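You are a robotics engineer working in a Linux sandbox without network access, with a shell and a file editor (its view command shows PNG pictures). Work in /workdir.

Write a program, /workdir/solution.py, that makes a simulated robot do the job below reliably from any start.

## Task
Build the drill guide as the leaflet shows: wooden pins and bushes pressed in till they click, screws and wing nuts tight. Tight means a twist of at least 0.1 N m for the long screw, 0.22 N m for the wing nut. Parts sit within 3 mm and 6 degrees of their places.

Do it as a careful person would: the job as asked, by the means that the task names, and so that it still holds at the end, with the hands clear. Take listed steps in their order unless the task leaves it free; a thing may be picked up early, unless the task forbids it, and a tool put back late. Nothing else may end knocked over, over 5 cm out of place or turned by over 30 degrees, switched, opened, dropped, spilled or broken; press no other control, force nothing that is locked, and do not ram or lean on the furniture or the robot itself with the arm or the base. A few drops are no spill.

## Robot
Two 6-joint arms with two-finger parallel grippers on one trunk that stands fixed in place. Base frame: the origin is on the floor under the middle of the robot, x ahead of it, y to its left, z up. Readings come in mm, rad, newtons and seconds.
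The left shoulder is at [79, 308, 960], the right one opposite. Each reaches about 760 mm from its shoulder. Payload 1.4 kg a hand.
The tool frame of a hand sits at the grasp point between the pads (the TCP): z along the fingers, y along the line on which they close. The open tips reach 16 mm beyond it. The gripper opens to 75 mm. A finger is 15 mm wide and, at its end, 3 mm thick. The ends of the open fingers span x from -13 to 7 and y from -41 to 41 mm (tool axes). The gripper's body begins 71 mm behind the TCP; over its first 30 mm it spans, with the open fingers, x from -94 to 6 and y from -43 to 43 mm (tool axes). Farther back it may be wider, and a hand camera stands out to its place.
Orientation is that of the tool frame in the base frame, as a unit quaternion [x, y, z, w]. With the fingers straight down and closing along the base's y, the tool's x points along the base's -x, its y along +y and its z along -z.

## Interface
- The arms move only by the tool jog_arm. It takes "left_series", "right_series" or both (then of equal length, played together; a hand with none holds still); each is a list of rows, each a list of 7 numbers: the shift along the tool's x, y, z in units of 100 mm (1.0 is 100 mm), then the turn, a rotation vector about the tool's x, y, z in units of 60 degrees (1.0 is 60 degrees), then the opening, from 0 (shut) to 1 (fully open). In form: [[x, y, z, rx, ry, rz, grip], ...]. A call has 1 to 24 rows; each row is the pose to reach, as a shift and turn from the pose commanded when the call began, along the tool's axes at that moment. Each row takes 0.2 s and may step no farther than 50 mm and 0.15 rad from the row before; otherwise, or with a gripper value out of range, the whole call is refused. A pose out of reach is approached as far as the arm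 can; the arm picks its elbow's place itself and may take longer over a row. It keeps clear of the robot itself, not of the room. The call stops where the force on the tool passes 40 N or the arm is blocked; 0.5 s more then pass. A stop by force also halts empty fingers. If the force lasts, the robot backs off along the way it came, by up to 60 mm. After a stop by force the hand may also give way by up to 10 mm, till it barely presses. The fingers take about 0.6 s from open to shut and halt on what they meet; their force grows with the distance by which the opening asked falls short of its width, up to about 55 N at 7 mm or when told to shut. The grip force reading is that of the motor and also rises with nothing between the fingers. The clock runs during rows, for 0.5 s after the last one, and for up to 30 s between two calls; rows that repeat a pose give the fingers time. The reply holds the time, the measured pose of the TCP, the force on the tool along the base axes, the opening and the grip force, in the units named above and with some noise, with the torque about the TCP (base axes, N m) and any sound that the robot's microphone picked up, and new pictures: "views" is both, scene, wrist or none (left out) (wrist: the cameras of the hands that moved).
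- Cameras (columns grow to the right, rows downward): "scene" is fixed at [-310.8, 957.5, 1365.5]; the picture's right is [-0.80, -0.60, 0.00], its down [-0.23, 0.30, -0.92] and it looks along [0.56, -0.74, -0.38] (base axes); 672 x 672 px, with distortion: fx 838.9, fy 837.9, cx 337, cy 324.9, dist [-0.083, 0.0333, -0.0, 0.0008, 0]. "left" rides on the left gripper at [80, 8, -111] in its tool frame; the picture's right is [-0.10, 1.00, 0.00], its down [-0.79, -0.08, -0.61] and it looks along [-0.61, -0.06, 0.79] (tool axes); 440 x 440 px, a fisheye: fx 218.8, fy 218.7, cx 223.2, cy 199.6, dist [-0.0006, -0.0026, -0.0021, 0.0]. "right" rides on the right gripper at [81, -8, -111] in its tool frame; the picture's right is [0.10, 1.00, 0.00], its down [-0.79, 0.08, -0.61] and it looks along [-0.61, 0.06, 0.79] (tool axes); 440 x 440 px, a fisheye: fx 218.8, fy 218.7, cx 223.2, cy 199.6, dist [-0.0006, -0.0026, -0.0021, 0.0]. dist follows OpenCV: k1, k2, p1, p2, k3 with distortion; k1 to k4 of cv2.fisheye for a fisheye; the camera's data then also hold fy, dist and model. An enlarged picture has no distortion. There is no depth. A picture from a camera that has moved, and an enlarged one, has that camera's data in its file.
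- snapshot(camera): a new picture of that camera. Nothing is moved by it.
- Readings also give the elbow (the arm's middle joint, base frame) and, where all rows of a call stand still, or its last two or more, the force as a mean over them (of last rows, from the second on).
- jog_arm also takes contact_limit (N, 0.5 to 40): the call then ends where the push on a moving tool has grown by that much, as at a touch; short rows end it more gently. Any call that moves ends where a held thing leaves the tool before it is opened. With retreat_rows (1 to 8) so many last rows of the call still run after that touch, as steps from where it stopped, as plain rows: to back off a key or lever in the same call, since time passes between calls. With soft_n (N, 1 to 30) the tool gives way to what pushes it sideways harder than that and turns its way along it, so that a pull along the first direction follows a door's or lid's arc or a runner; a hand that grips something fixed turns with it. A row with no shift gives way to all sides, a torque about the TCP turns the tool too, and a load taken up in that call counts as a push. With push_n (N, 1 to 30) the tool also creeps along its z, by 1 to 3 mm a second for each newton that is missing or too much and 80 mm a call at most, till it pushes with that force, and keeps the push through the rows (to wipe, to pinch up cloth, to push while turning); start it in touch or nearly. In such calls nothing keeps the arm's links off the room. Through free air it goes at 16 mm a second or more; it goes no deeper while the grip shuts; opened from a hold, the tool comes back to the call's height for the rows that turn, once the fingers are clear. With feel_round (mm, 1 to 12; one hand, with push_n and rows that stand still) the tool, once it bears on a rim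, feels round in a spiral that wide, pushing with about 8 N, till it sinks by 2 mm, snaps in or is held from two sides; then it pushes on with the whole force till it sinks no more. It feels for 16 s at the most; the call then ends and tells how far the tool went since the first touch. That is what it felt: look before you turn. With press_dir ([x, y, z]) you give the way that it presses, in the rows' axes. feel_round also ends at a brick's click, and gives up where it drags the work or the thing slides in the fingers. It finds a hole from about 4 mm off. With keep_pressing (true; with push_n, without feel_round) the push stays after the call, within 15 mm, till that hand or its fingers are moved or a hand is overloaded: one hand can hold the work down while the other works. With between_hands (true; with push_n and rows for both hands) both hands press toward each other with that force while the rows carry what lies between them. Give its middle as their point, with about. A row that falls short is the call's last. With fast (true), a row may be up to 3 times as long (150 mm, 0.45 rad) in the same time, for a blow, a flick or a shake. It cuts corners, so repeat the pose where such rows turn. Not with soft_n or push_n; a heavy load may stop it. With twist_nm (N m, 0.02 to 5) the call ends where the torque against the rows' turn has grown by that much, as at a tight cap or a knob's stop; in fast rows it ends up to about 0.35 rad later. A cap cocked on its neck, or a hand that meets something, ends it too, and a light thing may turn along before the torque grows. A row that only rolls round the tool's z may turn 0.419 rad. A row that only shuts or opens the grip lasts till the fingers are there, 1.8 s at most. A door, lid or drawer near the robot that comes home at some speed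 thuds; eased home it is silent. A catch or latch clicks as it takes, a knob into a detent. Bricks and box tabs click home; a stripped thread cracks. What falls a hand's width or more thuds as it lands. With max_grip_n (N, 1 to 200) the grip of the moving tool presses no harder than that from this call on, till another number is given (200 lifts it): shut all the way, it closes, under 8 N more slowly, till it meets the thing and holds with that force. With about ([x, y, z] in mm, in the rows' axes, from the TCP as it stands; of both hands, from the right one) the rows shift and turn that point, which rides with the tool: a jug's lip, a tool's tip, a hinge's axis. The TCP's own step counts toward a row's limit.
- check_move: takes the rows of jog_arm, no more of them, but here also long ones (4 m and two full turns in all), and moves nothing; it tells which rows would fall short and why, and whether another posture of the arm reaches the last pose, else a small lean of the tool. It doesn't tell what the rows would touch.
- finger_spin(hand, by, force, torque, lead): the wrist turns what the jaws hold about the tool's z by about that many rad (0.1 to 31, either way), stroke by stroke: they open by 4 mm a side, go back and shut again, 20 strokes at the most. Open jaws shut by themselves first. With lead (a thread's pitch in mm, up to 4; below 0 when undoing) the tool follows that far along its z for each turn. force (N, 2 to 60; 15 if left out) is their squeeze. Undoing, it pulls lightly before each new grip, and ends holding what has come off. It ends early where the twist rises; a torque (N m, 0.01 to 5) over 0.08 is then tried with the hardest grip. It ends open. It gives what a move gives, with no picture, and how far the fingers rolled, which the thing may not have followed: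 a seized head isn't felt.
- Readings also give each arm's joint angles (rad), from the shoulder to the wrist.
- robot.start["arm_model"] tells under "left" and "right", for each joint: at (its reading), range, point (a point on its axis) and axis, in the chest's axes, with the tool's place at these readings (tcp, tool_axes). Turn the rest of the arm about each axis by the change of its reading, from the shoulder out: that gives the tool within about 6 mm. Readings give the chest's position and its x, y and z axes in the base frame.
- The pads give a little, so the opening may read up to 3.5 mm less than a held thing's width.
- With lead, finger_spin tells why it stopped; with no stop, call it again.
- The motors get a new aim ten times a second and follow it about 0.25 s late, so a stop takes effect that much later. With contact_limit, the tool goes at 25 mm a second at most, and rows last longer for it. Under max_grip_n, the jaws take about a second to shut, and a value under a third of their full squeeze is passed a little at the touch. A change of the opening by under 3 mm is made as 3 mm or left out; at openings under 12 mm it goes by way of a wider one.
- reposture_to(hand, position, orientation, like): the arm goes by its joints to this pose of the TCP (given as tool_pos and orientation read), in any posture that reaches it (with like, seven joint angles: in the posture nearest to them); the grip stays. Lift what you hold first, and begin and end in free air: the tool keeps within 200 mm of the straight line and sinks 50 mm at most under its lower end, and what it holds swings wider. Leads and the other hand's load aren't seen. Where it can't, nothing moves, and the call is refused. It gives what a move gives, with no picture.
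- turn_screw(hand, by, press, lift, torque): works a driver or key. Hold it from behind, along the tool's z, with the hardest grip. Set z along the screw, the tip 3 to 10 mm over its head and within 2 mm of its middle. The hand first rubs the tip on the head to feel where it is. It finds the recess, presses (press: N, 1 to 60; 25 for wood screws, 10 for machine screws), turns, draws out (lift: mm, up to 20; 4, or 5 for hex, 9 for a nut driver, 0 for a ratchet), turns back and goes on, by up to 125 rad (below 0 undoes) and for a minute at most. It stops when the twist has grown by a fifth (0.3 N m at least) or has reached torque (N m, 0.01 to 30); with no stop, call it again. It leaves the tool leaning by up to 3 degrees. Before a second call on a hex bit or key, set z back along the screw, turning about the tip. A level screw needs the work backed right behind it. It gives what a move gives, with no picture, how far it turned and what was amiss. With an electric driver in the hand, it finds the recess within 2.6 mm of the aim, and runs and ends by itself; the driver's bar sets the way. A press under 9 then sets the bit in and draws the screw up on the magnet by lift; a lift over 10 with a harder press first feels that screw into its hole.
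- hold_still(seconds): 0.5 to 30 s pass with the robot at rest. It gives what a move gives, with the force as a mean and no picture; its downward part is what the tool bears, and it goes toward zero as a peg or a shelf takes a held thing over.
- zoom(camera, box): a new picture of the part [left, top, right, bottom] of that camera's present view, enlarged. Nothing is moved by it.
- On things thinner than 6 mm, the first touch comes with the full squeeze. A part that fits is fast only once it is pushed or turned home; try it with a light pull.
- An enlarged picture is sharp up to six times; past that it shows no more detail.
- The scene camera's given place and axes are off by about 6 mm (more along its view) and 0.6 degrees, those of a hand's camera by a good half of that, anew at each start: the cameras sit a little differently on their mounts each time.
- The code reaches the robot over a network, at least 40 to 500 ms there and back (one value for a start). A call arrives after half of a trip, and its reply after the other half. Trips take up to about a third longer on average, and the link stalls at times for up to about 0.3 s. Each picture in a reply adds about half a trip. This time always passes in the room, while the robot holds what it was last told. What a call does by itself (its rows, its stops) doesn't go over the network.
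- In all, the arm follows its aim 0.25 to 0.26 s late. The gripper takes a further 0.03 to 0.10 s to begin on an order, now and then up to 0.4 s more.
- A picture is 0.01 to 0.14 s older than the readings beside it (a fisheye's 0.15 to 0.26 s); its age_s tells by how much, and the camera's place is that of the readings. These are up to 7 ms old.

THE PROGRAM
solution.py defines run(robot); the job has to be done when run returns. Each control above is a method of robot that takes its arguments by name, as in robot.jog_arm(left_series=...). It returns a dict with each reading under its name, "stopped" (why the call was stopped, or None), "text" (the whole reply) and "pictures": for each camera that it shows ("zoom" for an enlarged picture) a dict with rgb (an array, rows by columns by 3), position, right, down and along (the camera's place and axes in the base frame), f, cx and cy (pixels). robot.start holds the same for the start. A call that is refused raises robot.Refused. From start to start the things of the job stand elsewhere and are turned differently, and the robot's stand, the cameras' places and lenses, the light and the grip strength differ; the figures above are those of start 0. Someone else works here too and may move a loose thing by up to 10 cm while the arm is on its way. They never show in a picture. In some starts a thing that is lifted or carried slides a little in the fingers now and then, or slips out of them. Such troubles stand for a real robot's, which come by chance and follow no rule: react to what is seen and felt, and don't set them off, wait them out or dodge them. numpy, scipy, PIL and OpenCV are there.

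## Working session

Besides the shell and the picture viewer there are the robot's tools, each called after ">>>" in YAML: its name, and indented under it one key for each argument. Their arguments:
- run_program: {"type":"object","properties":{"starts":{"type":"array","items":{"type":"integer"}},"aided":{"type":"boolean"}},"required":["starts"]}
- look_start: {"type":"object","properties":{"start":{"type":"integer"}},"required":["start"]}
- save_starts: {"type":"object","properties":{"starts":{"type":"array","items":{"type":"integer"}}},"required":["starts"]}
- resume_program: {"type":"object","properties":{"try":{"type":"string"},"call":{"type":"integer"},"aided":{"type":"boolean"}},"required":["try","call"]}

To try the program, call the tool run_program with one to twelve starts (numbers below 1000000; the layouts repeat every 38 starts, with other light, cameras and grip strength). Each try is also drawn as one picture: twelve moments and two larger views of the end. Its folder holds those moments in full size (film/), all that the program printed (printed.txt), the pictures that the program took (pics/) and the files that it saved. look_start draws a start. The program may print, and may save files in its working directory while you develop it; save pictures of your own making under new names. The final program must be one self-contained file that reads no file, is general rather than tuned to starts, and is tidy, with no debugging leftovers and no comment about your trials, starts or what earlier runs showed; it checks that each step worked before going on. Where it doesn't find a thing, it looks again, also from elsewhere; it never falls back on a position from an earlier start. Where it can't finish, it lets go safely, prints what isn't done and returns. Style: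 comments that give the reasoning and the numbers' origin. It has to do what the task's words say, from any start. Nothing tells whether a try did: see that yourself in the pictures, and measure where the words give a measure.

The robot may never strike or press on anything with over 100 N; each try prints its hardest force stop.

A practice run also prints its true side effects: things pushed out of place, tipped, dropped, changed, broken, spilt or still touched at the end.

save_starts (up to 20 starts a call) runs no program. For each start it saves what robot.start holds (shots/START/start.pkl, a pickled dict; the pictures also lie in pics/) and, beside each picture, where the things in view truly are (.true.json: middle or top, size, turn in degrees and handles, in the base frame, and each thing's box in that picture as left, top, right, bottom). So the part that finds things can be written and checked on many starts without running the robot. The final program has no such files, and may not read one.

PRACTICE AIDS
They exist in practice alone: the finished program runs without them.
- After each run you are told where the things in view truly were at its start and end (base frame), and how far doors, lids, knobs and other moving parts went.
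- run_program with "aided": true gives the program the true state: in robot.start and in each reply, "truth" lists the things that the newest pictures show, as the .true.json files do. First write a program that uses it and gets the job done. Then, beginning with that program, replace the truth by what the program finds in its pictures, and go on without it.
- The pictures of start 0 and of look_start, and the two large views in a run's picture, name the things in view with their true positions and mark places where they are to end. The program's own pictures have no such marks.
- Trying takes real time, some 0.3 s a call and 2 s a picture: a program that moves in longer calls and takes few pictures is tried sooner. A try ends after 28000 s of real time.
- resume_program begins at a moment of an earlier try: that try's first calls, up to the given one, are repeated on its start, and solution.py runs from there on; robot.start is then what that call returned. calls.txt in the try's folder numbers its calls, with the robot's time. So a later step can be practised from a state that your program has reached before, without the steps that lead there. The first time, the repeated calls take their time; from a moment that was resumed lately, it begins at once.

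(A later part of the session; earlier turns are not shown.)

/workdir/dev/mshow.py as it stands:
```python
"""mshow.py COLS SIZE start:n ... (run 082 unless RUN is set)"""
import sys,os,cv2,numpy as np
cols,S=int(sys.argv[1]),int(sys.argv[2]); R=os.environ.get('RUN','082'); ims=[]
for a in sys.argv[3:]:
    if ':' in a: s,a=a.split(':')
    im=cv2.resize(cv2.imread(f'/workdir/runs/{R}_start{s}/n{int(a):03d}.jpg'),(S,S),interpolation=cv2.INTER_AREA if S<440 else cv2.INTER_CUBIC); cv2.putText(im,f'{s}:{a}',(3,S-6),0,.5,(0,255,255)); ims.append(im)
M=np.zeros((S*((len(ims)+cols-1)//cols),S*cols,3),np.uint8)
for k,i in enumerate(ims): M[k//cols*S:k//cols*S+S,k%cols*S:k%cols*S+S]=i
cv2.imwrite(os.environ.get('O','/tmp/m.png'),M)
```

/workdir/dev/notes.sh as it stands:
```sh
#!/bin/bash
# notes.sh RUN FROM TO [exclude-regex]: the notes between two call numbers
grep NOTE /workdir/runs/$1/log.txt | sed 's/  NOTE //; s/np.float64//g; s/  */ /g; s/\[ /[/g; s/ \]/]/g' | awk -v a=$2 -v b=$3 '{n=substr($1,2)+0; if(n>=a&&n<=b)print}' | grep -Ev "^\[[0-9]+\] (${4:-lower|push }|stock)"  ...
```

```bash
cd /workdir && for a in "21 1315 1440" "21 1680 1770" "31 1545 1740" "25 575 800" "25 1760 1935"; do echo == $a; W=150 dev/notes.sh 082_start$a 'lower|push |work|in hand|stroke'; done; for s in 21 31 25; do grep -o "stock.*" runs/082_start$s/log.txt | sed 's/np.float64//g' | grep -o "('\(wing nut\|red bush\|screw\)[^)]*)" | tr '\n' ' '; echo; done; cat src/88_search.py; sed -n 140,230p src/60_parts.py
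```

```text
== 21 1315 1440
[1316] plan wing nut [414.2 71.4 752.5] 0 [(2.7, 'l', 9, True)]
[1321] look wing nut 0.32 [-0.7 11. 1.7] 59.35 -0.00 #229
[1321] TROUBLE the wing nut is not where it was seen
[1334] look wing nut 0.52 [-0.8 -0.9 -0.] 116.37 0.00 #230
[1338] look wing nut 0.38 [5.9 1.6 0.7] 89.93 0.00 #231
[1412] look wing nut 0.51 [0.4 -1.3 -0.] 116.08 0.00 #232
[1416] look wing nut 0.25 [0.8 4.2 -4.1] 90.36 0.00 #233
[1418] look wing nut 0.22 [-3.3 -11.4 -0.] 59.90 -0.00 #234
[1421] look wing nut 0.16 [0.5 8.3 -0.] 59.78 0.01 #235
[1421] TROUBLE the wing nut is nowhere to be seen
[1421] plan wing nut [537.9 -500.9 749.9] 90 [(9.7, 'r', 15, False)]
[1425] look wing nut 0.77 [-1.1 -0.6 0.5] 89.34 -0.00 #236
[1425] plan wing nut [536.8 -501.5 750.4] 89 [(9.4, 'r', -3, False)]
[1428] look wing nut 0.81 [2. 2.2 -0.5] 90.06 -0.00 #237
[1436] grip 9.00 11.50 [0.1 0.1 -0.6] [-0.4 -0.4 0.1]
== 21 1680 1770
[1682] look wing nut 0.11 [0.8 8.9 0.] 59.39 0.01 #296
[1685] look wing nut 0.27 [-0.9 -1.5 0.] 59.77 -0.00 #297
[1685] TROUBLE no wing nut is to be seen
[1758] look wing nut 0.43 [-5.5 4.3 1.] 88.18 -0.00 #298
[1761] look wing nut 0.36 [-2.5 -5.4 -4.3] 90.24 -0.00 #299
[1764] look wing nut -0.07 [1.4 -3.1 0.] 59.28 0.01 #300
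[1767] look wing nut 0.23 [-0.9 -7.8 0.] 58.72 -0.00 #301
[1767] TROUBLE no wing nut is to be seen
== 31 1545 1740
[1545] HEARD snap
[1546] pressed #256
[1549] high blue bush 0.97 [-0.1 -0.4 0.5] #258
[1549] DONE 10 blue bush t=2699 cpu=116
[1549] plan red bush [564.1 412.8 741.4] 24 []
[1549] plan red bush [564.1 412.8 741.4] 24 [(10.9, 'l', 33, False), (19.2, 'l', 48, False)]
[1553] look red bush 0.22 [3.7 -6.2 -0.1] 29.67 0.14 #259
[1553] TROUBLE the red bush is not where it was seen
[1563] look red bush 0.19 [1.9 5.1 -0.] 19.71 0.00 #260
[1565] look red bush -0.03 [0.8 -3.8 1.1] 26.82 0.00 #261
[1567] look red bush 0.02 [2.7 -1.1 1.4] 48.51 -0.00 #262
[1569] look red bush -0.15 [-0.2 9.2 0.4] 45.67 0.00 #263
[1648] look red bush 0.12 [1.7 -6.6 -0.1] 28.96 0.00 #264
[1650] look red bush 0.01 [2.3 5.3 -0.] 27.55 0.00 #265
[1652] look red bush 0.02 [-0.1 -3.4 -0.2] 38.19 0.00 #266
[1654] look red bush 0.05 [-0.7 3.1 -0.] 33.62 0.00 #267
[1654] TROUBLE the red bush is nowhere to be seen
[1734] look red bush -0.01 [-0.4 3.2 -0.2] 38.95 0.00 #268
[1736] look red bush 0.05 [1.8 -4.3 -0.1] 35.13 0.00 #269
[1738] look red bush 0.08 [-1.1 6.7 -0.] 18.47 0.00 #270
[1738] TROUBLE no red bush is to be seen
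== 25 575 800
[575] high screw 0.53 [0.1 -0.5 -2.4] #89
[575] DONE 4 screw t=984 cpu=89
[575] plan screw [339.1 354. 742.] 62 [(10.3, 'l', -21, True), (25.1, 'l', -3, False)]
[578] look screw 0.44 [3.3 -10.4 -4.] 97.77 0.00 #90
[578] plan screw [342.5 343.5 738.1] 98 [(29.9, 'l', 9, False)]
[581] look screw 0.40 [-4.4 -4.2 -3.] 84.06 -0.00 #91
[581] plan screw [338. 339.4 735.1] 84 []
[581] plan screw [338. 339.4 735.1] 84 [(37.0, 'l', -27, True), (32.3, 'l', 15, False)]
[583] look screw 0.22 [-1.4 -0.6 14.4] 29.81 -0.00 #92
[583] TROUBLE the screw is not where it was seen
[593] look screw 0.54 [-1.8 1.1 -0.1] 84.08 -0.00 #93
[596] look screw 0.19 [-7.3 5.7 -6.3] 85.57 -0.00 #94
[598] look screw 0.19 [5.1 -0.3 -2.] 71.87 0.01 #95
[600] look screw 0.42 [-2.7 6. -0.4] 48.03 -0.00 #96
[678] look screw 0.54 [-1.7 0.6 -0.5] 84.24 -0.00 #97
[682] look screw 0.40 [-13.2 0.5 6.5] 49.89 -0.00 #98
[684] look screw 0.35 [0.1 1.9 1.] 82.99 -0.00 #99
[688] look screw 0.40 [-0.7 0.6 0.2] 85.06 -0.00 #100
[688] TROUBLE the screw is nowhere to be seen
[766] look screw 0.53 [-1.7 -0.1 -0.1] 84.34 -0.00 #101
[769] look screw 0.37 [-3.2 1.7 0.8] 82.55 -0.00 #102
[771] look screw 0.40 [-1.8 9.1 5.6] 49.21 -0.00 #103
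[775] look screw 0.56 [-1.9 9.3 -14.5] 83.60 -0.00 #104
[775] plan screw [336.7 413.1 735.2] 84 [(20.7, 'l', -33, True), (24.7, 'l', 15, False)]
[777] look screw 0.68 [-0.5 -1.2 -0.5] 85.17 -0.00 #105
[777] plan screw [336.3 411.9 734.7] 85 [(23.1, 'l', -33, True), (24.7, 'l', 15, False)]
[779] look screw 0.66 [0.7 0.1 -0.1] 85.31 -0.00 #106
[786] floor 0.19 1.85
[788] grip 9.40 11 [-1.2 0.3 2.] [-0.4 -1.2 0.1]
[791] TROUBLE the screw has slipped out of the fingers
== 25 1760 1935
[1768] plan wing nut [539.9 -475.3 752.5] 0 [(5.4, 'r', 27, True)]
[1770] look wing nut 0.75 [-0.4 3.1 0.] 0.00 -0.00 #278
[1770] plan wing nut [539.6 -472.1 752.5] 0 [(5.4, 'r', 27, True)]
[1772] look wing nut 0.79 [0.8 2.4 0.] 0.00 -0.00 #279
[1783] grip 37.60 38.40 [-0. 0.7 -0.5] [-0. -0.3 0.8]
[1789] seek 0.70 [0.7 -0.3 -0.1] 1.24 #282
[1796] felt 2.03 2.60
[1799] seek 0.75 [2.5 -0.5 -0.2] 1.35 #286
[1805] hop [1.1 1.5 -0.5] -0.51 [0. 0. 0.] [0.4 0.4 -0.]
[1808] caught 12 [-0.6 -1.3 -0.9] [1.3 -2.7 3.9] -0.10 #288
[1813] seek 0.71 [4.3 0.6 -0.] 0.89 #290
[1813] high wing nut 0.14 [0. -0.1 1.3] #292
[1819] seek 0.71 [1.2 -0.1 -0.2] 0.68 #294
[1819] high wing nut 0.15 [-0.1 -0. -2.] #296
[1822] seek 0.70 [-0.9 0.4 0.2] 0.72 #298
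[1822] high wing nut 0.13 [-0. -0.1 1.7] #300
[1825] seek 0.72 [2.9 -0.6 0.1] 1.06 #302
[1825] high wing nut 0.13 [-0.2 0.1 0.9] #304
[1825] TROUBLE the wing nut is not in its seat
[1833] seek 0.63 [-1.2 -2.4 -0.1] 0.76 #305
[1836] seek 0.69 [1. 0. -0.2] 0.89 #307
[1836] high wing nut 0.13 [0. 0. -1.9] #309
[1838] look wing nut 0.27 [-4.9 -6.2 -3.8] 90.08 -0.00 #310
[1843] look wing nut 0.21 [-1.5 -4.6 0.2] 89.69 -0.00 #311
[1848] look wing nut 0.29 [-6.7 6.6 -0.3] 90.25 -0.00 #312
[1927] look wing nut 0.29 [-6.9 5.4 0.1] 90.31 -0.00 #313
[1929] look wing nut 0.20 [4.7 -5.4 -0.] 89.96 0.00 #314
[1929] TROUBLE the wing nut is nowhere to be seen
[1929] plan wing nut [632.6 -329. 749.9] 90 [(28.7, 'r', 54, True), (18.5, 'r', 54, False), (24.8, 'r', 42, False)]
[1934] look wing nut 0.86 [0.3 -2.2 0.] 89.60 -0.18 #315
[1934] plan wing nut [632.9 -331.2 749.9] 90 [(28.4, 'r', 54, True), (18.5, 'r', 54, False), (24.1, 'r', 39, False)]
('red bush', 532.0, 328.0, 753.0, 0) ('red bush', 439.0, 305.0, 753.0, 0) ('red bush', 367.0, 177.0, 753.0, 0) ('wing nut', 410.0, -392.0, 750.0, 90) ('wing nut', 538.0, -501.0, 750.0, 90) ('screw', 580.0, 255.0, 747.0, 84) ('screw', 578.0, 300.0, 747.0, 84) 
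('red bush', 332.0, 257.0, 753.0, 0) ('red bush', 357.0, 119.0, 753.0, 0) ('red bush', 564.0, 413.0, 741.0, 24) ('wing nut', 581.0, -455.0, 750.0, 90) ('wing nut', 513.0, -513.0, 750.0, 90) ('screw', 401.0, 48.0, 747.0, 86) ('screw', 372.0, 81.0, 746.0, 86) 
('red bush', 331.0, 277.0, 752.0, 0) ('red bush', 540.0, 318.0, 753.0, 0) ('red bush', 469.0, 297.0, 752.0, 0) ('wing nut', 633.0, -329.0, 750.0, 90) ('wing nut', 365.0, -338.0, 750.0, 90) ('screw', 366.0, 117.0, 747.0, 85) ('screw', 339.0, 354.0, 742.0, 62) 
# ======================================================================================
# Looking for what is missing
# ======================================================================================

def look_from(cell, point, height, swing=0):
    """Brings a hand over a point, if it can the nearer one and turned aside by `swing` degrees. Returns its arm."""
    arms = sorted(cell.arms, key=lambda arm: np.linalg.norm(point - arm.base()))
    for arm, aside in itertools.product(arms, (0, -45, 45, -90, 90)):
        T = cell.viewpoint(arm, *(point + height * Z), np.degrees(heading(point - arm.base())) + swing + aside, 10)
        if T is not None:
            cell.travel(arm, T, 75)
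            return arm
    raise NoWay(f"no camera gets a view of the place {point.round()}")


def views_round(cell, point):
    """Pictures of all within 12 cm of a point. The camera trails the fingers, so they go beyond it."""
    points = [np.clip(point + (x, y, 0), (400, -490, MAT), (600, 400, MAT)) for x, y in ((-10, 0), (40, 75), (110, 0), (40, -75))]
    return [look_from(cell, point, 110).snapshot() for point in points]


def work_shape(cell):
    """The board with the slabs that are built onto it, as one shape."""
    slabs = [thing for thing in cell.things if thing is cell.board or thing.seat and thing.kind in SLABS]
    return Solid.joined([(thing.solid, inverse(cell.board.pose) @ thing.pose) for thing in slabs])


def seek_work(cell, views):
    """Looks for the board at its known place and up to 10 cm from there."""
    board, solid = cell.board, work_shape(cell)
    held = [(arm.held.solid, arm.pose() @ arm.hold) for arm in cell.arms if arm.held]
    riders = [thing for thing in cell.things if thing.seat and thing.kind not in SLABS]

    def best(guesses):
        fits = [slab_fit(solid, T, views, held + [(thing.solid, T @ inverse(board.pose) @ thing.pose) for thing in riders], 4)
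                for T in search(solid, guesses, views, grid(18, 3), held, keep=4, most=120)]
        return max(fits, key=lambda result: result[1])

    T, support = best([board.pose @ flat_pose(0, 0, 0, yaw) for yaw in np.radians((-3, -1.5, 0, 1.5, 3))])
    if support < 0.6:
        far = best([board.pose @ flat_pose(*point, yaw) for point in grid(90, 30) for yaw in np.radians(np.arange(-12, 13, 3))])
        T, support = far if far[1] > support + 0.1 else (T, support)
    note("seek", (views[0], solid, T), support, (T - board.pose)[:3, 3], np.degrees(heading(T[:3, 0])))
    if support > SURE_SLAB:
        cell.move(board, T)


def slab_guesses(cell, slab, views):
    """Poses of a slab, the best borne out first: by its colour or its holes, and round where it last was."""
    if slab.kind == "plate":
        found = [[find_pattern(view, dark_spots(view), PLATE_HOLES, top + 12, 9) for view in views] for top in (MAT, MAT + 21)]
        rough = [commonest([T for T, *_ in filter(None, level)]) for level in found if any(level)]
    else:
        rough = [T for T in [find_slab(views, slab.kind)] if T is not None]
    settled = [settle_slab(work_shape(cell) if slab is cell.board else slab.solid, T, views) for T in rough + [slab.pose]]
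    if slab is not cell.board:  # one that has fallen may lie on the other slabs, and not level
        fallen = [flat_pose(*(slab.pose[:3, 3] + point)[:2], MAT + height, heading(slab.pose[:3, 0]) + yaw) for point in grid(50, 40)
                  for height in (0, 12, 21, 33, 45) for yaw in np.radians(np.arange(-12, 13, 3))]
        settled += [fit(slab.solid, T, views, freedom(4 * np.eye(3), 0.04 * np.eye(3)), 4)
                    for T in search(slab.solid, fallen, views, grid(27, 3), keep=6, most=120)]
    note("slab guesses", [(place(T, slab.solid.middle).round(), round(tilt_of(T)), round(support, 2)) for T, support in settled])
    return [T for T, _ in sorted(settled, key=lambda result: -result[1])[:3]]


def look_for(cell, thing, views):
    """Moves a thing to where the pictures show one that is not known. Each such place is checked from close by."""
    if thing.kind in SLABS:
        guesses = slab_guesses(cell, thing, views)
    else:
        holders = [pose(point) for point in HOLDERS.get(thing.kind, ()) if np.hypot(*(thing.middle - point)[:2]) < 30]
        guesses = holders + [found.pose for found in find_parts(cell, thing.kind, 4, views, on_slabs=True)]
    last = thing.pose
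    for T in guesses:
        cell.move(thing, T)
        # Of many places that are tried, one may well look a little like the part. A pin has little contrast.
        if look_at(cell, look_from(cell, thing.middle, 100 if thing.kind in SLABS else 45), thing, 0.4 if thing.kind == "pin" else 0.55):
            thing.lost = False
            return True
    cell.move(thing, last)
    return False


def fallen_in(cell, thing):
    """Whether a part that was lost over the seat that is to be filled next is in that seat."""
    for seat in [seat for seat in SEATS if all(other.seat is not seat for other in cell.things)][:1]:
        home, last = cell.board.pose @ seat.local, thing.pose
        if seat.kind == thing.kind and np.hypot(*(thing.middle - home[:3, 3])[:2]) < 20:
            thing.seat, thing.pose = seat, nearest_alike(thing.kind, home, last)
            thing.lost = False
            if measure(cell, look_from(cell, thing.middle, 45), thing) is not None:
                return True
            thing.seat, thing.pose, thing.lost = None, last, True
    return False


def find_again(cell, thing):
    """Looks round a lost thing's last place, then everywhere. A small part that is not found is struck off."""
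    thing.seat, views = None, views_round(cell, thing.middle)
    if read_plan(distance_plan(cell.board.pieces), thing.middle) < 40:  # it may be the board that has moved
        seek_work(cell, views)
    if fallen_in(cell, thing):
        return
    if thing.kind not in SLABS:
        cell.things.remove(thing)
    if not (look_for(cell, thing, views) or look_for(cell, thing, tour(cell))):
        raise Trouble(f"the {thing.kind} is nowhere to be seen")
    if thing.kind not in SLABS:
        cell.things.append(thing)


def next_part(cell, seat):
    """The loose part that is likely to get to a seat most easily. If none is known, one is looked for."""
    things = [thing for thing in cell.all(seat.kind) if not thing.seat]
    if not things:
        things = [Thing(seat.kind, cell.board.pose)]
        if not look_for(cell, things[0], tour(cell)):
            raise Trouble(f"no {seat.kind} is to be seen")
        cell.things += things
    goal = place(cell.board.pose, seat.local[:3, 3])
    return min(things, key=lambda thing: 200 * thing.failures + 2 * min(tilt_of(thing.pose), 90) + np.linalg.norm(thing.middle - goal))


    """The highest values of a plan, a spacing apart, with their places."""
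    values, found = values.copy(), []
    while len(found) < most and values.max() > least:
        i, j = np.unravel_index(values.argmax(), values.shape)
        found.append((values[i, j], np.array([PLAN_X[i], PLAN_Y[j], 0])))
        cv2.circle(values, (int(j), int(i)), spacing, 0, -1)
    return found


def disc(size):
    return cv2.getStructuringElement(cv2.MORPH_ELLIPSE, (size, size))


def gleams(plan, seen):
    """0 to 1 for bare metal: it is bluer than the mat, and has narrow highlights, as no shadow has."""
    # What runs on for 70 mm along x or y is the mat's edge or grain, so it is taken away.
    odd = [plan - median_filter(plan[::2, ::2], size).repeat(2, 0).repeat(2, 1)[:, :len(PLAN_Y)]
           for size in ((35, 1, 1), (1, 35, 1))]
    hue = np.min([cv2.GaussianBlur(d @ (-0.4, -0.6, 1), (0, 0), 0.8) for d in odd], 0)
    narrow = cv2.morphologyEx(np.float32(np.where(seen, plan[..., 1], 3)), cv2.MORPH_TOPHAT, disc(9))
    highlight = np.min([narrow] + [abs(d[..., 1]) for d in odd], 0)
    seen = seen & (PLAN_X[:, None] > MAT_X[0] + 1) & (PLAN_Y > MAT_Y[0] + 3) & (plan @ (-1, 0, 1) < 0.5)
    return np.float32(np.clip(np.maximum(hue, 0) / 0.07 + highlight / 0.3 - 0.2, 0, 1) * seen)


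def likely_places(cell, kind, views, most, slab=None):
    """Where a plan of the mat, or of a slab's top, shows a kind's colour or, for bare metal, a gleam of its shape."""
    level = slab.pieces[0][:, 2].max() if slab else MAT
    known = [piece for thing in cell.things for piece in thing.pieces if piece[:, 2].max() > level + 1]
    plan, seen = mosaic(views, level + (4 if kind == "screw" else 10), known + FURNITURE)
    if slab:
        seen &= distance_plan(slab.pieces[:1]) < 1
    return [(likeness, point + Z * (level + 10)) for likeness, point in likely_cells(kind, plan * seen[..., None] if slab else plan, seen, most)]


def likely_cells(kind, plan, seen, most):
    if kind in ("wing nut", "washer"):
        return peaks(cv2.GaussianBlur(gleams(plan, seen), (0, 0), 7), 28, 0.15, most)
    if kind == "screw":
        values, streaks = gleams(plan, seen), []
        x, y = np.mgrid[-20:21, -20:21]
        for yaw in np.radians(np.arange(0, 180, 12)):
            along, across = abs(x * np.cos(yaw) + y * np.sin(yaw)), abs(y * np.cos(yaw) - x * np.sin(yaw))
            bar, flanks = (along < 17) & (across < 2.6), (along < 14) & (across > 6) & (across < 12)
            streaks.append(cv2.filter2D(values, -1, np.float32(bar / bar.sum() - 1.5 * flanks / flanks.sum())))
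        return peaks(np.max(streaks, 0), 22, 0.12, most)
    colour = painted(kind, plan)
    # Stop blocks and red bushes differ in size: only a block, its hole filled, holds a 31 mm disc.
    wide = cv2.morphologyEx(np.uint8(binary_fill_holes(colour)), cv2.MORPH_OPEN, disc(31))
    colour = wide if kind == "stop block" else colour & (cv2.dilate(wide, disc(25)) == 0)
    size = 12 if kind == "stop block" else 5
    return peaks(cv2.GaussianBlur(np.float32(colour), (0, 0), size), 3 * size, 0.2, most)


def best_views(views, point, count=3):
    around = point + circle(12, 0, count=6)
    merit = [view.shows(around).mean() ** 2 * view.scale(point) * unit(view.eye - point)[2] for view in views]
    return [views[i] for i in np.argsort(merit)[::-1][:count] if merit[i] > 0.6 * max(merit) > 0]


def find_parts(cell, kind, count, views, on_slabs=False):
    """Up to `count` parts of a kind that the cell does not know of yet, the clearest first."""
    found, places = [], likely_places(cell, kind, views, count + 3)
    for slab in (thing for thing in cell.things if on_slabs and thing.kind in SLABS):
        places += likely_places(cell, kind, views, 2, slab)
    for likeness, middle in places:
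        chosen = best_views(views, middle)
        if chosen:
            T, support, _ = recognise(cell, kind, middle, chosen, grid(10, 1.5))
            found.append((likeness * support, T))
    things = []
    for _, T in sorted(found, key=lambda result: -result[0]):
        thing = Thing(kind, T)
        if all(np.linalg.norm(thing.middle - other.middle) > 14 for other in things + cell.things):
            things.append(thing)
    return things[:count]
```

View /workdir/runs/082_start21/film.png

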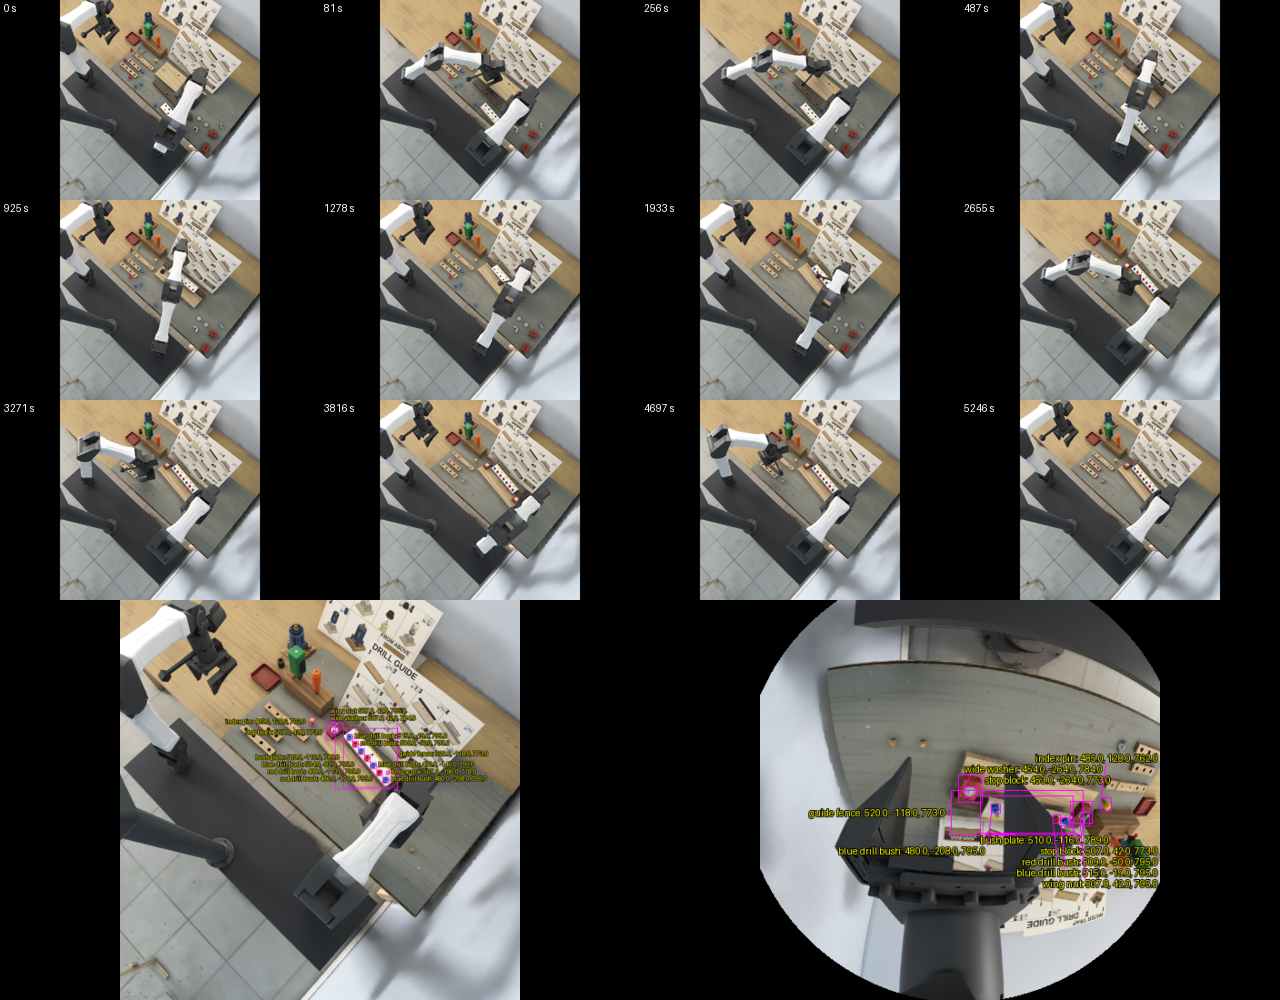

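```bash
cd /workdir && W=130 dev/notes.sh 082_start21 1270 1316 'lower|push |work|stroke'; python dev/mshow.py 5 290 21:227 228 229 230 231 232 233 298 299 31:259 260 261 262 265 269; O=/tmp/m2.png python dev/mshow.py 5 290 25:90 91 92 93 96 97 98 100 104 106 285 287 288 292 296
```

```text
[1271] in hand washer 0.90 [-2.1 0.3 1.8] [0.1 0.3 -0.1] #217
[1276] felt -0.85 2.80
[1278] in hand washer 0.86 [-0. -0. 0.] [-0. 0.1 0.1] #219
[1285] hop [-0.6 0. -7.] 5.77 [0. 0. 0.] [0.5 0. -0.]
[1287] pushed [0. -0.7 -7.6] 6.90 #221
[1292] seek 0.75 [-0.3 -0.7 0.1] -9.45 #223
[1292] high washer 0.87 [-0.2 0. 0.5] #225
[1292] DONE 16 washer t=2230 cpu=116
[1292] plan wing nut [410.1 -391.7 750.] 90 [(8.9, 'r', 15, False)]
[1294] look wing nut 0.73 [1.2 1.5 -0.] 89.70 -0.00 #226
[1294] plan wing nut [411.3 -390.2 749.9] 90 [(9.1, 'r', -9, False)]
[1296] look wing nut 0.78 [-0.8 0.2 0.] 89.67 -0.00 #227
[1301] grip 9.10 11.50 [0.3 0.1 0.7] [-0.5 -0.2 0.1]
[1306] in hand wing nut 0.79 [0.5 2.2 -0.5] [0.5 0.2 -0.7] #228
[1316] plan wing nut [414.2 71.4 752.5] 0 [(2.7, 'l', 9, True)]
```

View /tmp/m.png

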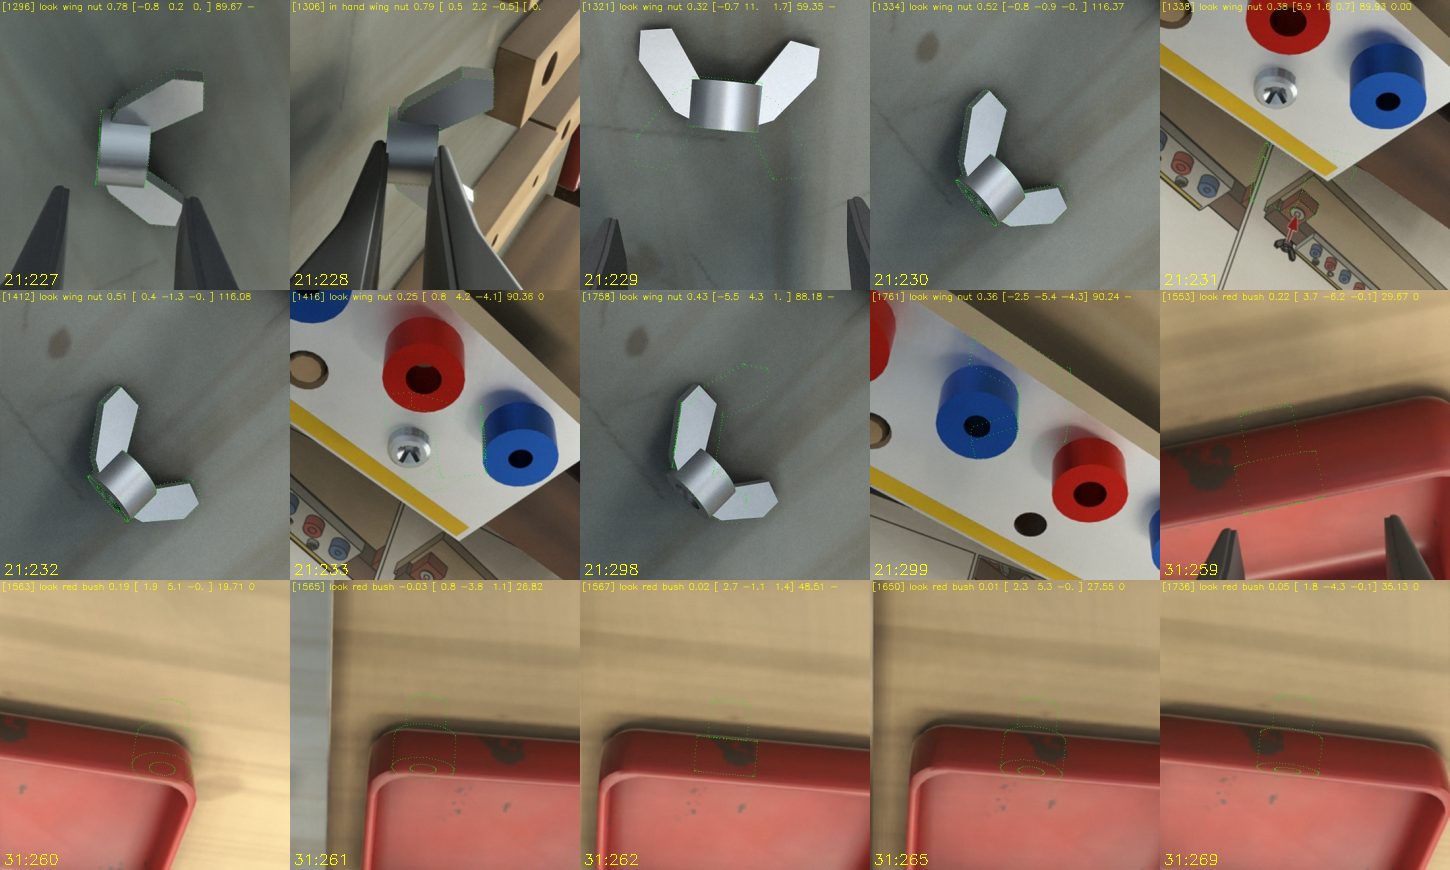

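View /tmp/m2.png

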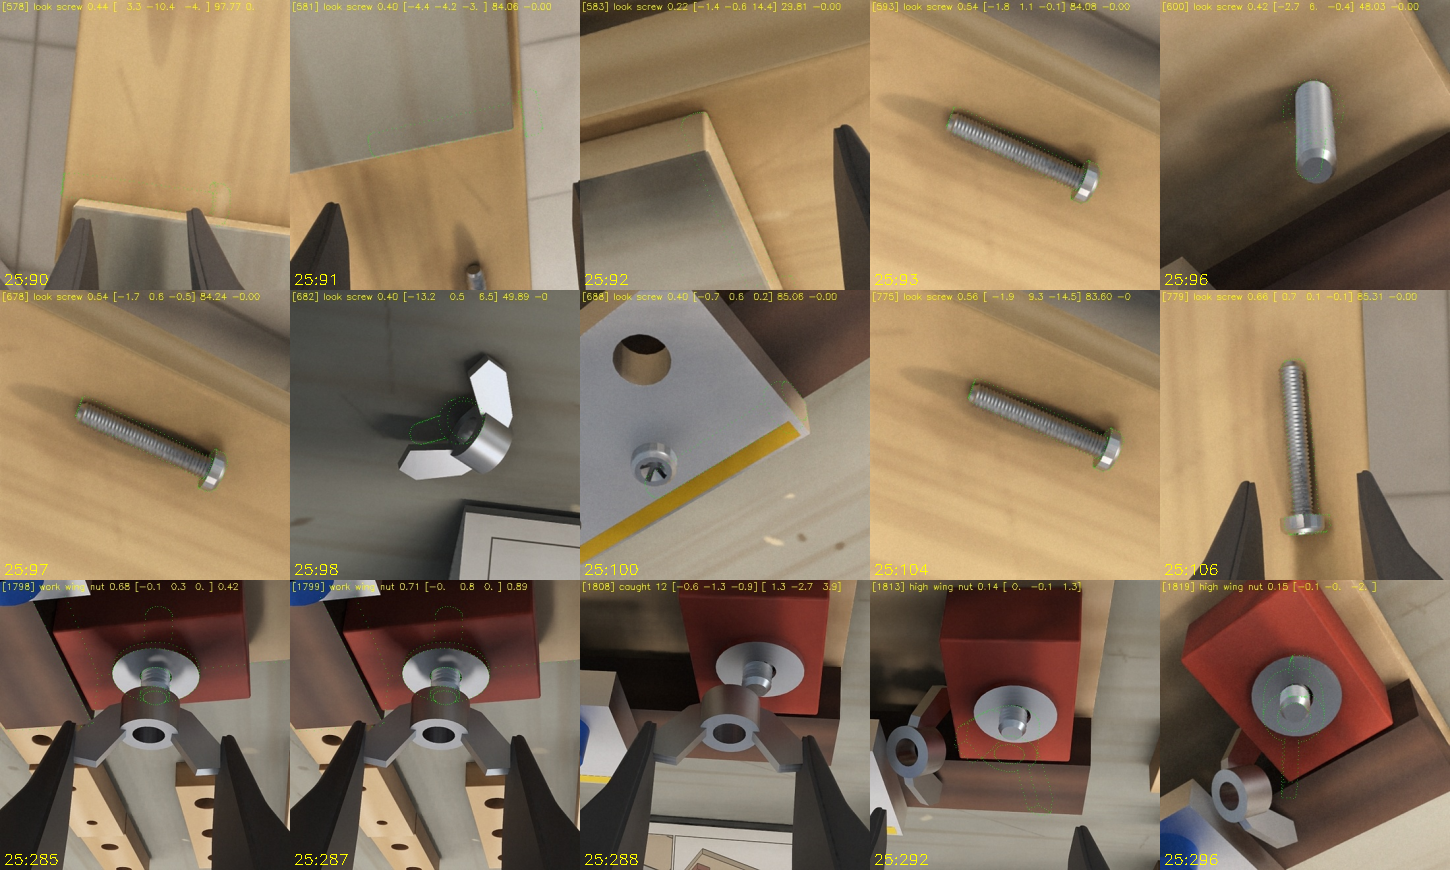

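```bash
cd /workdir && for a in "27 1735 1885" "29 1925 2010" "22 0 175" "22 590 660" "22 960 1320"; do echo == $a; W=140 dev/notes.sh 082_start$a 'lower|push |work|stroke'; done; grep -o "stock.*" runs/082_start22/log.txt | sed 's/np.float64//g; s/\.0//g'
```

```text
== 27 1735 1885
[1735] seek 0.75 [-0.4 -0.1 0.] -1.60 #332
[1735] high wing nut 0.73 [-0.2 -0.3 -0.7] #334
[1735] DONE 17 wing nut t=3062 cpu=211
[1735] plan wing nut [345.9 -521.5 749.9] 90 [(9.1, 'r', -9, False)]
[1738] look wing nut 0.86 [-1.2 -0. 0.] 90.58 -0.00 #335
[1746] grip 9.30 11.50 [-0.3 -0.1 0.9] [-0. 0.3 0.4]
[1750] in hand wing nut 0.84 [1.4 1. -0.2] [0.1 -1. 0.8] #336
[1761] plan wing nut [589.9 -500.4 752.5] 0 [(0.0, 'r', 15, True)]
[1764] look wing nut 0.31 [11.1 -5.9 1.6] 60.34 0.00 #337
[1764] TROUBLE the wing nut is not where it was seen
[1777] look wing nut 0.55 [-2.7 0.4 1.7] 59.14 0.00 #338
[1777] plan wing nut [602.4 -510.5 754.1] 59 [(12.3, 'r', 51, True), (14.4, 'r', 45, False), (22.6, 'r', 15, False)]
[1779] look wing nut 0.58 [8.2 2.2 -5.] 115.78 0.24 #339
[1779] plan wing nut [610.6 -508.3 749.1] 116 [(23.0, 'r', 15, False)]
[1782] look wing nut 0.46 [-7.3 -1.5 5.] 58.99 -0.00 #340
[1782] plan wing nut [603.3 -509.7 754.2] 59 [(12.3, 'r', 51, True), (14.4, 'r', 45, False), (22.6, 'r', 15, False)]
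[1785] look wing nut 0.59 [8.2 1.8 -5.] 115.65 0.63 #341
[1785] plan wing nut [611.5 -508. 749.1] 116 [(23.0, 'r', 15, False)]
[1788] look wing nut 0.46 [-7.8 -1.8 5.] 59.14 0.00 #342
[1788] plan wing nut [603.7 -509.8 754.1] 59 [(12.3, 'r', 51, True), (14.4, 'r', 45, False), (22.6, 'r', 15, False)]
[1791] look wing nut 0.55 [6.5 -0.4 -5.] 115.78 0.74 #343
[1791] plan wing nut [610.2 -510.2 749.1] 116 [(22.9, 'r', 15, False)]
[1794] look wing nut 0.50 [-6.7 0.3 5.] 58.98 0.00 #344
[1794] plan wing nut [603.5 -509.9 754.2] 59 [(12.3, 'r', 51, True), (14.4, 'r', 45, False), (22.3, 'r', 9, False)]
[1796] look wing nut 0.56 [8.1 1.7 -5.] 115.70 1.11 #345
[1796] plan wing nut [611.6 -508.2 749.1] 116 [(23.0, 'r', 15, False)]
[1799] look wing nut 0.47 [-8.3 -1.2 5.] 59.17 -0.00 #346
[1799] plan wing nut [603.4 -509.5 754.1] 59 [(12.3, 'r', 51, True), (14.4, 'r', 45, False), (22.3, 'r', 9, False)]
[1802] look wing nut 0.56 [8.1 1. -5.] 115.66 0.68 #347
[1802] plan wing nut [611.4 -508.4 749.1] 116 [(23.0, 'r', 15, False)]
[1805] look wing nut 0.47 [-7.9 -1.6 5.] 59.29 0.00 #348
[1805] plan wing nut [603.5 -510. 754.1] 59 [(12.3, 'r', 51, True), (14.5, 'r', 45, False), (22.6, 'r', 15, False)]
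[1808] look wing nut 0.54 [7.3 -0.6 -5.] 115.17 0.91 #349
[1808] plan wing nut [610.8 -510.6 749.2] 115 [(22.9, 'r', 15, False)]
[1811] look wing nut 0.49 [-7.5 0.9 5.] 59.19 0.00 #350
[1811] TROUBLE the wing nut could not be taken
[1811] plan wing nut [603.3 -509.7 754.1] 59 [(12.3, 'r', 51, True), (14.4, 'r', 45, False), (22.3, 'r', 9, False)]
[1813] look wing nut 0.57 [7.9 1.8 -5.] 115.84 0.80 #351
[1813] plan wing nut [611.2 -507.9 749.1] 116 [(23.0, 'r', 15, False)]
[1816] look wing nut 0.46 [-7.6 -1.5 5.] 59.14 0.00 #352
[1816] plan wing nut [603.6 -509.4 754.1] 59 [(12.3, 'r', 51, True), (14.4, 'r', 45, False), (22.6, 'r', 15, False)]
[1819] look wing nut 0.56 [7.3 0.6 -5.] 115.71 0.57 #353
[1819] plan wing nut [611. -508.8 749.1] 116 [(23.0, 'r', 15, False)]
[1822] look wing nut 0.46 [-7.5 -1.1 5.] 59.04 0.00 #354
[1822] plan wing nut [603.5 -509.9 754.2] 59 [(12.3, 'r', 51, True), (14.4, 'r', 45, False), (22.3, 'r', 9, False)]
[1825] look wing nut 0.57 [7.8 1.5 -5.] 115.77 0.58 #355
[1825] plan wing nut [611.3 -508.4 749.1] 116 [(23.0, 'r', 15, False)]
[1828] look wing nut 0.46 [-7.8 -1. 5.] 59.09 0.00 #356
[1828] plan wing nut [603.5 -509.4 754.1] 59 [(12.3, 'r', 51, True), (14.4, 'r', 45, False), (22.3, 'r', 9, False)]
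[1831] look wing nut 0.54 [8. 1.4 -5.] 115.79 0.72 #357
[1831] plan wing nut [611.5 -508. 749.1] 116 [(23.0, 'r', 15, False)]
[1834] look wing nut 0.46 [-7.8 -1.3 5.] 59.21 0.00 #358
[1834] plan wing nut [603.6 -509.3 754.1] 59 [(12.3, 'r', 51, True), (14.4, 'r', 45, False), (22.3, 'r', 9, False)]
[1837] look wing nut 0.58 [7.7 1. -5.] 115.80 0.60 #359
[1837] plan wing nut [611.3 -508.3 749.1] 116 [(23.0, 'r', 15, False)]
[1840] look wing nut 0.47 [-8. -1.1 5.] 59.08 0.00 #360
[1840] plan wing nut [603.3 -509.4 754.1] 59 [(12.3, 'r', 51, True), (14.4, 'r', 45, False), (22.6, 'r', 15, False)]
[1843] look wing nut 0.57 [7.8 1.1 -5.] 115.71 0.66 #361
[1843] plan wing nut [611.1 -508.3 749.1] 116 [(23.0, 'r', 15, False)]
[1846] look wing nut 0.46 [-7.6 -1.7 5.] 59.18 0.00 #362
[1846] TROUBLE the wing nut could not be taken
[1846] plan wing nut [603.5 -510.1 754.1] 59 [(12.3, 'r', 51, True), (14.4, 'r', 45, False), (22.3, 'r', 9, False)]
[1849] look wing nut 0.56 [7.7 1.7 -5.] 115.69 0.55 #363
[1849] plan wing nut [611.2 -508.4 749.1] 116 [(23.0, 'r', 15, False)]
[1852] look wing nut 0.47 [-8. -1.3 5.] 59.07 0.00 #364
[1852] plan wing nut [603.2 -509.7 754.1] 59 [(12.3, 'r', 51, True), (14.4, 'r', 45, False), (22.6, 'r', 15, False)]
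[1855] look wing nut 0.59 [8. 1. -5.] 115.81 0.67 #365
[1855] plan wing nut [611.2 -508.7 749.1] 116 [(23.0, 'r', 15, False)]
[1858] look wing nut 0.47 [-7.7 -1.1 5.] 59.28 0.00 #366
[1858] plan wing nut [603.5 -509.8 754.1] 59 [(12.3, 'r', 51, True), (14.5, 'r', 45, False), (22.6, 'r', 15, False)]
[1861] look wing nut 0.56 [7.8 1.6 -5.] 115.79 0.78 #367
[1861] plan wing nut [611.3 -508.2 749.1] 116 [(23.0, 'r', 15, False)]
[1864] look wing nut 0.47 [-8.2 -1.5 5.] 58.99 -0.00 #368
[1864] plan wing nut [603.1 -509.7 754.2] 59 [(12.3, 'r', 51, True), (14.4, 'r', 45, False), (22.3, 'r', 9, False)]
[1867] look wing nut 0.57 [8.3 1.4 -5.] 115.76 0.65 #369
[1867] plan wing nut [611.4 -508.3 749.1] 116 [(23.0, 'r', 15, False)]
[1870] look wing nut 0.47 [-8. -1.6 5.] 58.98 0.00 #370
[1870] plan wing nut [603.4 -510. 754.2] 59 [(12.3, 'r', 51, True), (14.4, 'r', 45, False), (22.6, 'r', 15, False)]
[1873] look wing nut 0.58 [8. 1.4 -5.] 115.77 0.73 #371
[1873] plan wing nut [611.3 -508.6 749.1] 116 [(23.0, 'r', 15, False)]
[1876] look wing nut 0.47 [-7.7 -0.8 5.] 59.14 0.00 #372
[1876] plan wing nut [603.6 -509.4 754.1] 59 [(12.3, 'r', 51, True), (14.4, 'r', 45, False), (22.3, 'r', 9, False)]
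[1879] look wing nut 0.53 [3.9 -0. -5.] 116.26 1.38 #373
[1879] plan wing nut [607.6 -509.4 749.1] 116 [(22.9, 'r', 15, False)]
[1881] look wing nut 0.50 [-4.5 -0.2 5.1] 58.93 0.00 #374
[1881] TROUBLE the wing nut could not be taken
[1881] plan wing nut [603. -509.7 754.2] 59 [(12.3, 'r', 51, True), (14.4, 'r', 45, False), (22.3, 'r', 9, False)]
[1883] look wing nut 0.56 [8.3 1.4 -5.] 115.76 0.67 #375
[1883] plan wing nut [611.3 -508.3 749.1] 116 [(23.0, 'r', 15, False)]
== 29 1925 2010
[1925] plan wing nut [453.1 -199.1 772.3] 0 [(0.0, 'l', 15, True)]
[1928] look wing nut 0.45 [6.1 -8.3 1.7] 59.56 0.00 #370
[1928] plan wing nut [459.2 -207.4 774.] 60 [(12.4, 'l', 51, True), (18.4, 'r', 21, False)]
[1930] look wing nut 0.57 [-2.2 2. 0.] 59.30 2.01 #371
[1930] plan wing nut [457. -205.4 774.] 59 [(12.3, 'l', 51, True), (18.4, 'r', 21, False)]
[1932] look wing nut 0.59 [4.9 -9.3 -5.] 116.42 1.87 #372
[1932] plan wing nut [461.9 -214.7 769.] 116 [(17.7, 'r', 21, False), (19.9, 'r', 21, False)]
[1936] look wing nut 0.72 [-1.1 -0.1 -0.1] 117.20 -0.00 #373
[1943] grip 9.00 11.50 [0.5 -0.2 0.8] [0.3 -0.3 0.3]
[1947] in hand wing nut 0.87 [-0.4 1.7 -0.] [-1. -0.5 -1.5] #374
[1959] plan wing nut [455.5 -70.8 772.3] 0 [(0.0, 'l', 15, True)]
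[1964] look wing nut 0.34 [12.7 5.5 1.6] 60.34 0.00 #375
[1964] plan wing nut [468.2 -65.2 773.9] 60 [(12.4, 'l', 51, True), (23.9, 'l', 45, False)]
[1967] look wing nut 0.65 [10.9 1.6 -4.9] 115.78 2.13 #376
[1967] plan wing nut [479.1 -63.7 769.] 116 [(25.4, 'l', 54, False), (28.2, 'l', 54, False)]
[1970] look wing nut 0.61 [1.3 -3.3 -0.1] 117.38 0.14 #377
[1970] TROUBLE the wing nut could not be taken
[1970] plan wing nut [480.4 -67. 768.9] 117 []
[1970] plan wing nut [480.4 -67. 768.9] 117 [(17.3, 'l', 48, False), (20.3, 'l', 48, False)]
[1972] look wing nut 0.65 [-0.6 0.3 0.1] 119.53 0.54 #378
[1980] grip 9.00 11.50 [0.3 0.5 0.3] [-0.5 -0. 0.2]
[1984] in hand wing nut 0.73 [3. -1.9 -0.1] [-1.3 0.7 3.5] #379
[1992] plan wing nut [454.5 -79.1 772.3] 0 [(0.0, 'l', 15, True)]
[1995] look wing nut 0.83 [-7.4 3.2 0.] 0.00 0.00 #380
[1995] plan wing nut [447.1 -75.9 772.3] 0 [(0.0, 'l', 15, True)]
[1997] look wing nut 0.83 [-0.6 -1.2 0.] 0.00 0.00 #381
[2006] grip 37.70 38.40 [-0.3 0.4 -0.3] [0.5 0. 0.6]
== 22 0 175
[86] calibrated 0.71 [48.1 -151.6 -2.5] [0. -114. -3.1] [(0.5), (0.42), (0.5)]
[91] look blue bush 0.93 [-0.2 -2.9 0.] 0.04 0.00 #0
[98] grip 16.60 18.00 [0. -0.2 -0.3] [-0.5 -0.2 0.2]
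[101] in hand blue bush 0.85 [0.1 1.1 1.4] [0.3 0.5 0.1] #1
[110] look blue bush 0.94 [-0. -1.5 0.] 0.07 0.00 #2
[114] look board 0.36 [-11.7 6.3 -0.] 0.50 #3
[114] TROUBLE the board is not where it was seen
[128] seek 0.63 [0. -0.1 0.] -0.30 #4
[128] slab guesses [(array([569., -83., 768.]), 0, (0.41)), (array([569., -113., 769.]), 0, (0.63))]
[133] look board 0.69 [-0.6 -0.5 0.2] -0.36 #5
[135] look board 0.70 [0.8 1.3 0.5] -0.17 #6
[140] pulled [-16.4 0.6 -0.] [1.7 0.1 -2.] 7.00 [2.5, -0.6, -1.2]
[144] look board 0.74 [-0.3 1.7 0.8] 2.29 #7
[149] look board 0.36 [-5. 9.3 -0.] 0.54 #8
[149] TROUBLE the board is not where it was seen
[163] seek 0.60 [0.5 0.2 -0.9] 2.26 #9
[163] slab guesses [(array([561., -81., 768.]), 0, (0.4)), (array([562., -110., 768.]), 0, (0.6))]
[168] look board 0.75 [-0.6 -0.2 0.2] 2.21 #10
[173] look board 0.35 [-5.5 6.3 0.] 0.51 #11
[173] TROUBLE the board is not where it was seen
== 22 590 660
[591] look blue bush 0.94 [0.3 1.5 0.] 0.35 0.00 #81
[599] grip 16.60 18.00 [0.8 -0.7 -0.6] [-0.2 -0. -0.]
[602] in hand blue bush 0.96 [-0.4 -0.4 1.4] [0.9 -0.1 -0.] #82
[609] look blue bush 0.94 [0.4 -0.4 0.] 0.00 0.00 #83
[613] look board 0.46 [8.2 2. -0.] 4.01 #84
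[613] TROUBLE the board is not where it was seen
[627] seek 0.58 [-0.3 -1.4 -1.4] 2.62 #85
[627] slab guesses [(array([555., -80., 768.]), 0, (0.25)), (array([561., -110., 768.]), 0, (0.58))]
[632] look board 0.68 [-0.1 -0.6 0.2] 2.46 #86
[635] look blue bush 0.94 [0.3 1.4 0.] 0.00 0.00 #87
[642] grip 16.60 18.00 [-0.1 0.8 -0.1] [0.2 -0.6 0.1]
[645] in hand blue bush 0.94 [-0.7 -0.6 0.9] [-0.4 0. 0.1] #88
[653] look blue bush 0.94 [0.9 -0.2 0.] 0.00 0.00 #89
[657] look board 0.43 [8.8 0.3 -0.] 4.14 #90
[657] TROUBLE the board is not where it was seen
== 22 960 1320
[961] look board 0.45 [8.5 3.2 0.] 4.12 #129
[961] TROUBLE the board is not where it was seen
[975] seek 0.58 [0.8 0.3 -0.7] 2.79 #130
[975] slab guesses [(array([556., -79., 768.]), 0, (0.27)), (array([562., -110., 768.]), 0, (0.58))]
[980] look board 0.73 [-0.9 -0.4 0.4] 2.48 #131
[980] plan screw [506.2 116.5 755.7] 56 [(5.7, 'l', -27, True)]
[983] look screw 0.26 [6.8 -0.8 1.3] 51.66 0.00 #132
[983] TROUBLE the screw is not where it was seen
[995] look screw 0.40 [-4.8 -10.6 10.5] 51.89 -0.00 #133
[999] look screw 0.57 [-1.5 2.1 0.5] 84.06 -0.00 #134
[999] plan screw [409.4 -18.3 747.1] 84 [(6.2, 'l', 51, True)]
[1001] look screw 0.83 [3.8 -0.4 -0.7] 85.98 -0.01 #135
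[1007] floor -0.52 -0.16
[1015] grip 3.50 6 [-1.8 -1.4 3.5] [0.1 0.4 -0.2]
[1020] in hand screw 0.89 [-0. 0.1 1.3] [0.1 1.3 0.1] #136
[1028] felt 0.47 2.50
[1030] in hand screw 0.89 [0.1 0. 0.] [0. 0.1 -0.1] #138
[1038] hop [0. -0.4 -12.1] 11.57 [0. 0. 0.] [0.5 -0.2 -0.]
[1042] pushed [-0.8 -0.5 -14.] 12.35 #140
[1044] pushed [-0.5 0. -14.] 12.44 #141
[1052] high screw 0.72 [-0.5 -0.2 6.] #143
[1054] high screw 0.84 [0.2 -0.2 5.] #145
[1141] TROUBLE the screw is not home
[1144] seek 0.80 [-0.4 -0.1 0.7] 2.95 #147
[1144] high screw 0.71 [-0.2 0. 1.2] #149
[1146] high screw 0.77 [0.8 0. 0.2] #151
[1175] high screw 0.57 [-0.5 -0.3 -0.8] #153
[1175] DONE 4 screw t=2781 cpu=213
[1175] plan screw [482.1 121.6 746.5] 87 [(24.3, 'l', 15, False)]
[1178] look screw 0.58 [2.7 0.8 0.1] 85.37 -0.00 #154
[1184] floor -0.26 0.78
[1189] grip 3.20 6 [-0.6 0.5 1.5] [-0.2 0.5 0.1]
[1193] in hand screw 0.70 [-0.1 0.2 0.4] [0.1 -0.7 -0.] #155
[1204] plan screw [440.6 -203.7 746.4] 86 [(10.6, 'r', 42, True), (27.3, 'r', 15, False)]
[1209] look screw 0.08 [-0.3 -9.2 11.4] 48.53 0.64 #156
[1209] TROUBLE the screw is not where it was seen
[1224] look screw 0.13 [-1.4 -2.9 -12.5] 85.11 -0.00 #157
[1227] look screw 0.19 [-9.2 -3.1 1.5] 54.05 -0.00 #158
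[1230] look screw 0.15 [8.4 -2.2 -5.2] 54.69 0.00 #159
[1234] look screw 0.38 [2. -2.2 -0.3] 49.04 0.00 #160
[1306] look screw 0.32 [-13.7 -4.3 1.3] 17.43 -0.00 #161
[1308] look screw 0.24 [-5.4 0.5 1.5] 92.52 -0.00 #162
[1310] look screw 0.37 [-3.4 -2. -0.6] 28.90 -0.00 #163
[1314] look screw 0.38 [-9. 1.4 2.3] 48.93 -0.00 #164
[1314] TROUBLE the screw is nowhere to be seen
stock -1 [('plate', 382, -174, 748, 0), ('board', 569, -113, 768, 0), ('fence', 454, -112, 752, 0), ('pin', 525, 246, 764, 0), ('pin', 525, 288, 764, 0), ('washer', 475, -362, 753, 0), ('washer', 475, -422, 753, 0), ('stop block', 472, -522, 752, 0), ('stop block', 491, -544, 752, 0), ('blue bush', 484, 252, 753, 0), ('blue bush', 564, 95, 753, 0), ('blue bush', 410, 334, 753, 19), ('blue bush', 385, 35, 753, 0), ('red bush', 356, 155, 753, 0), ('red bush', 368, 246, 753, 0), ('red bush', 367, 79, 753, 0), ('index pin', 356, 117, 762, 0), ('wing nut', 596, -360, 751, 90), ('wing nut', 392, -451, 750, 90), ('screw', 482, 122, 746, 87), ('screw', 506, 116, 756, 56)] t=162 cpu=65
```

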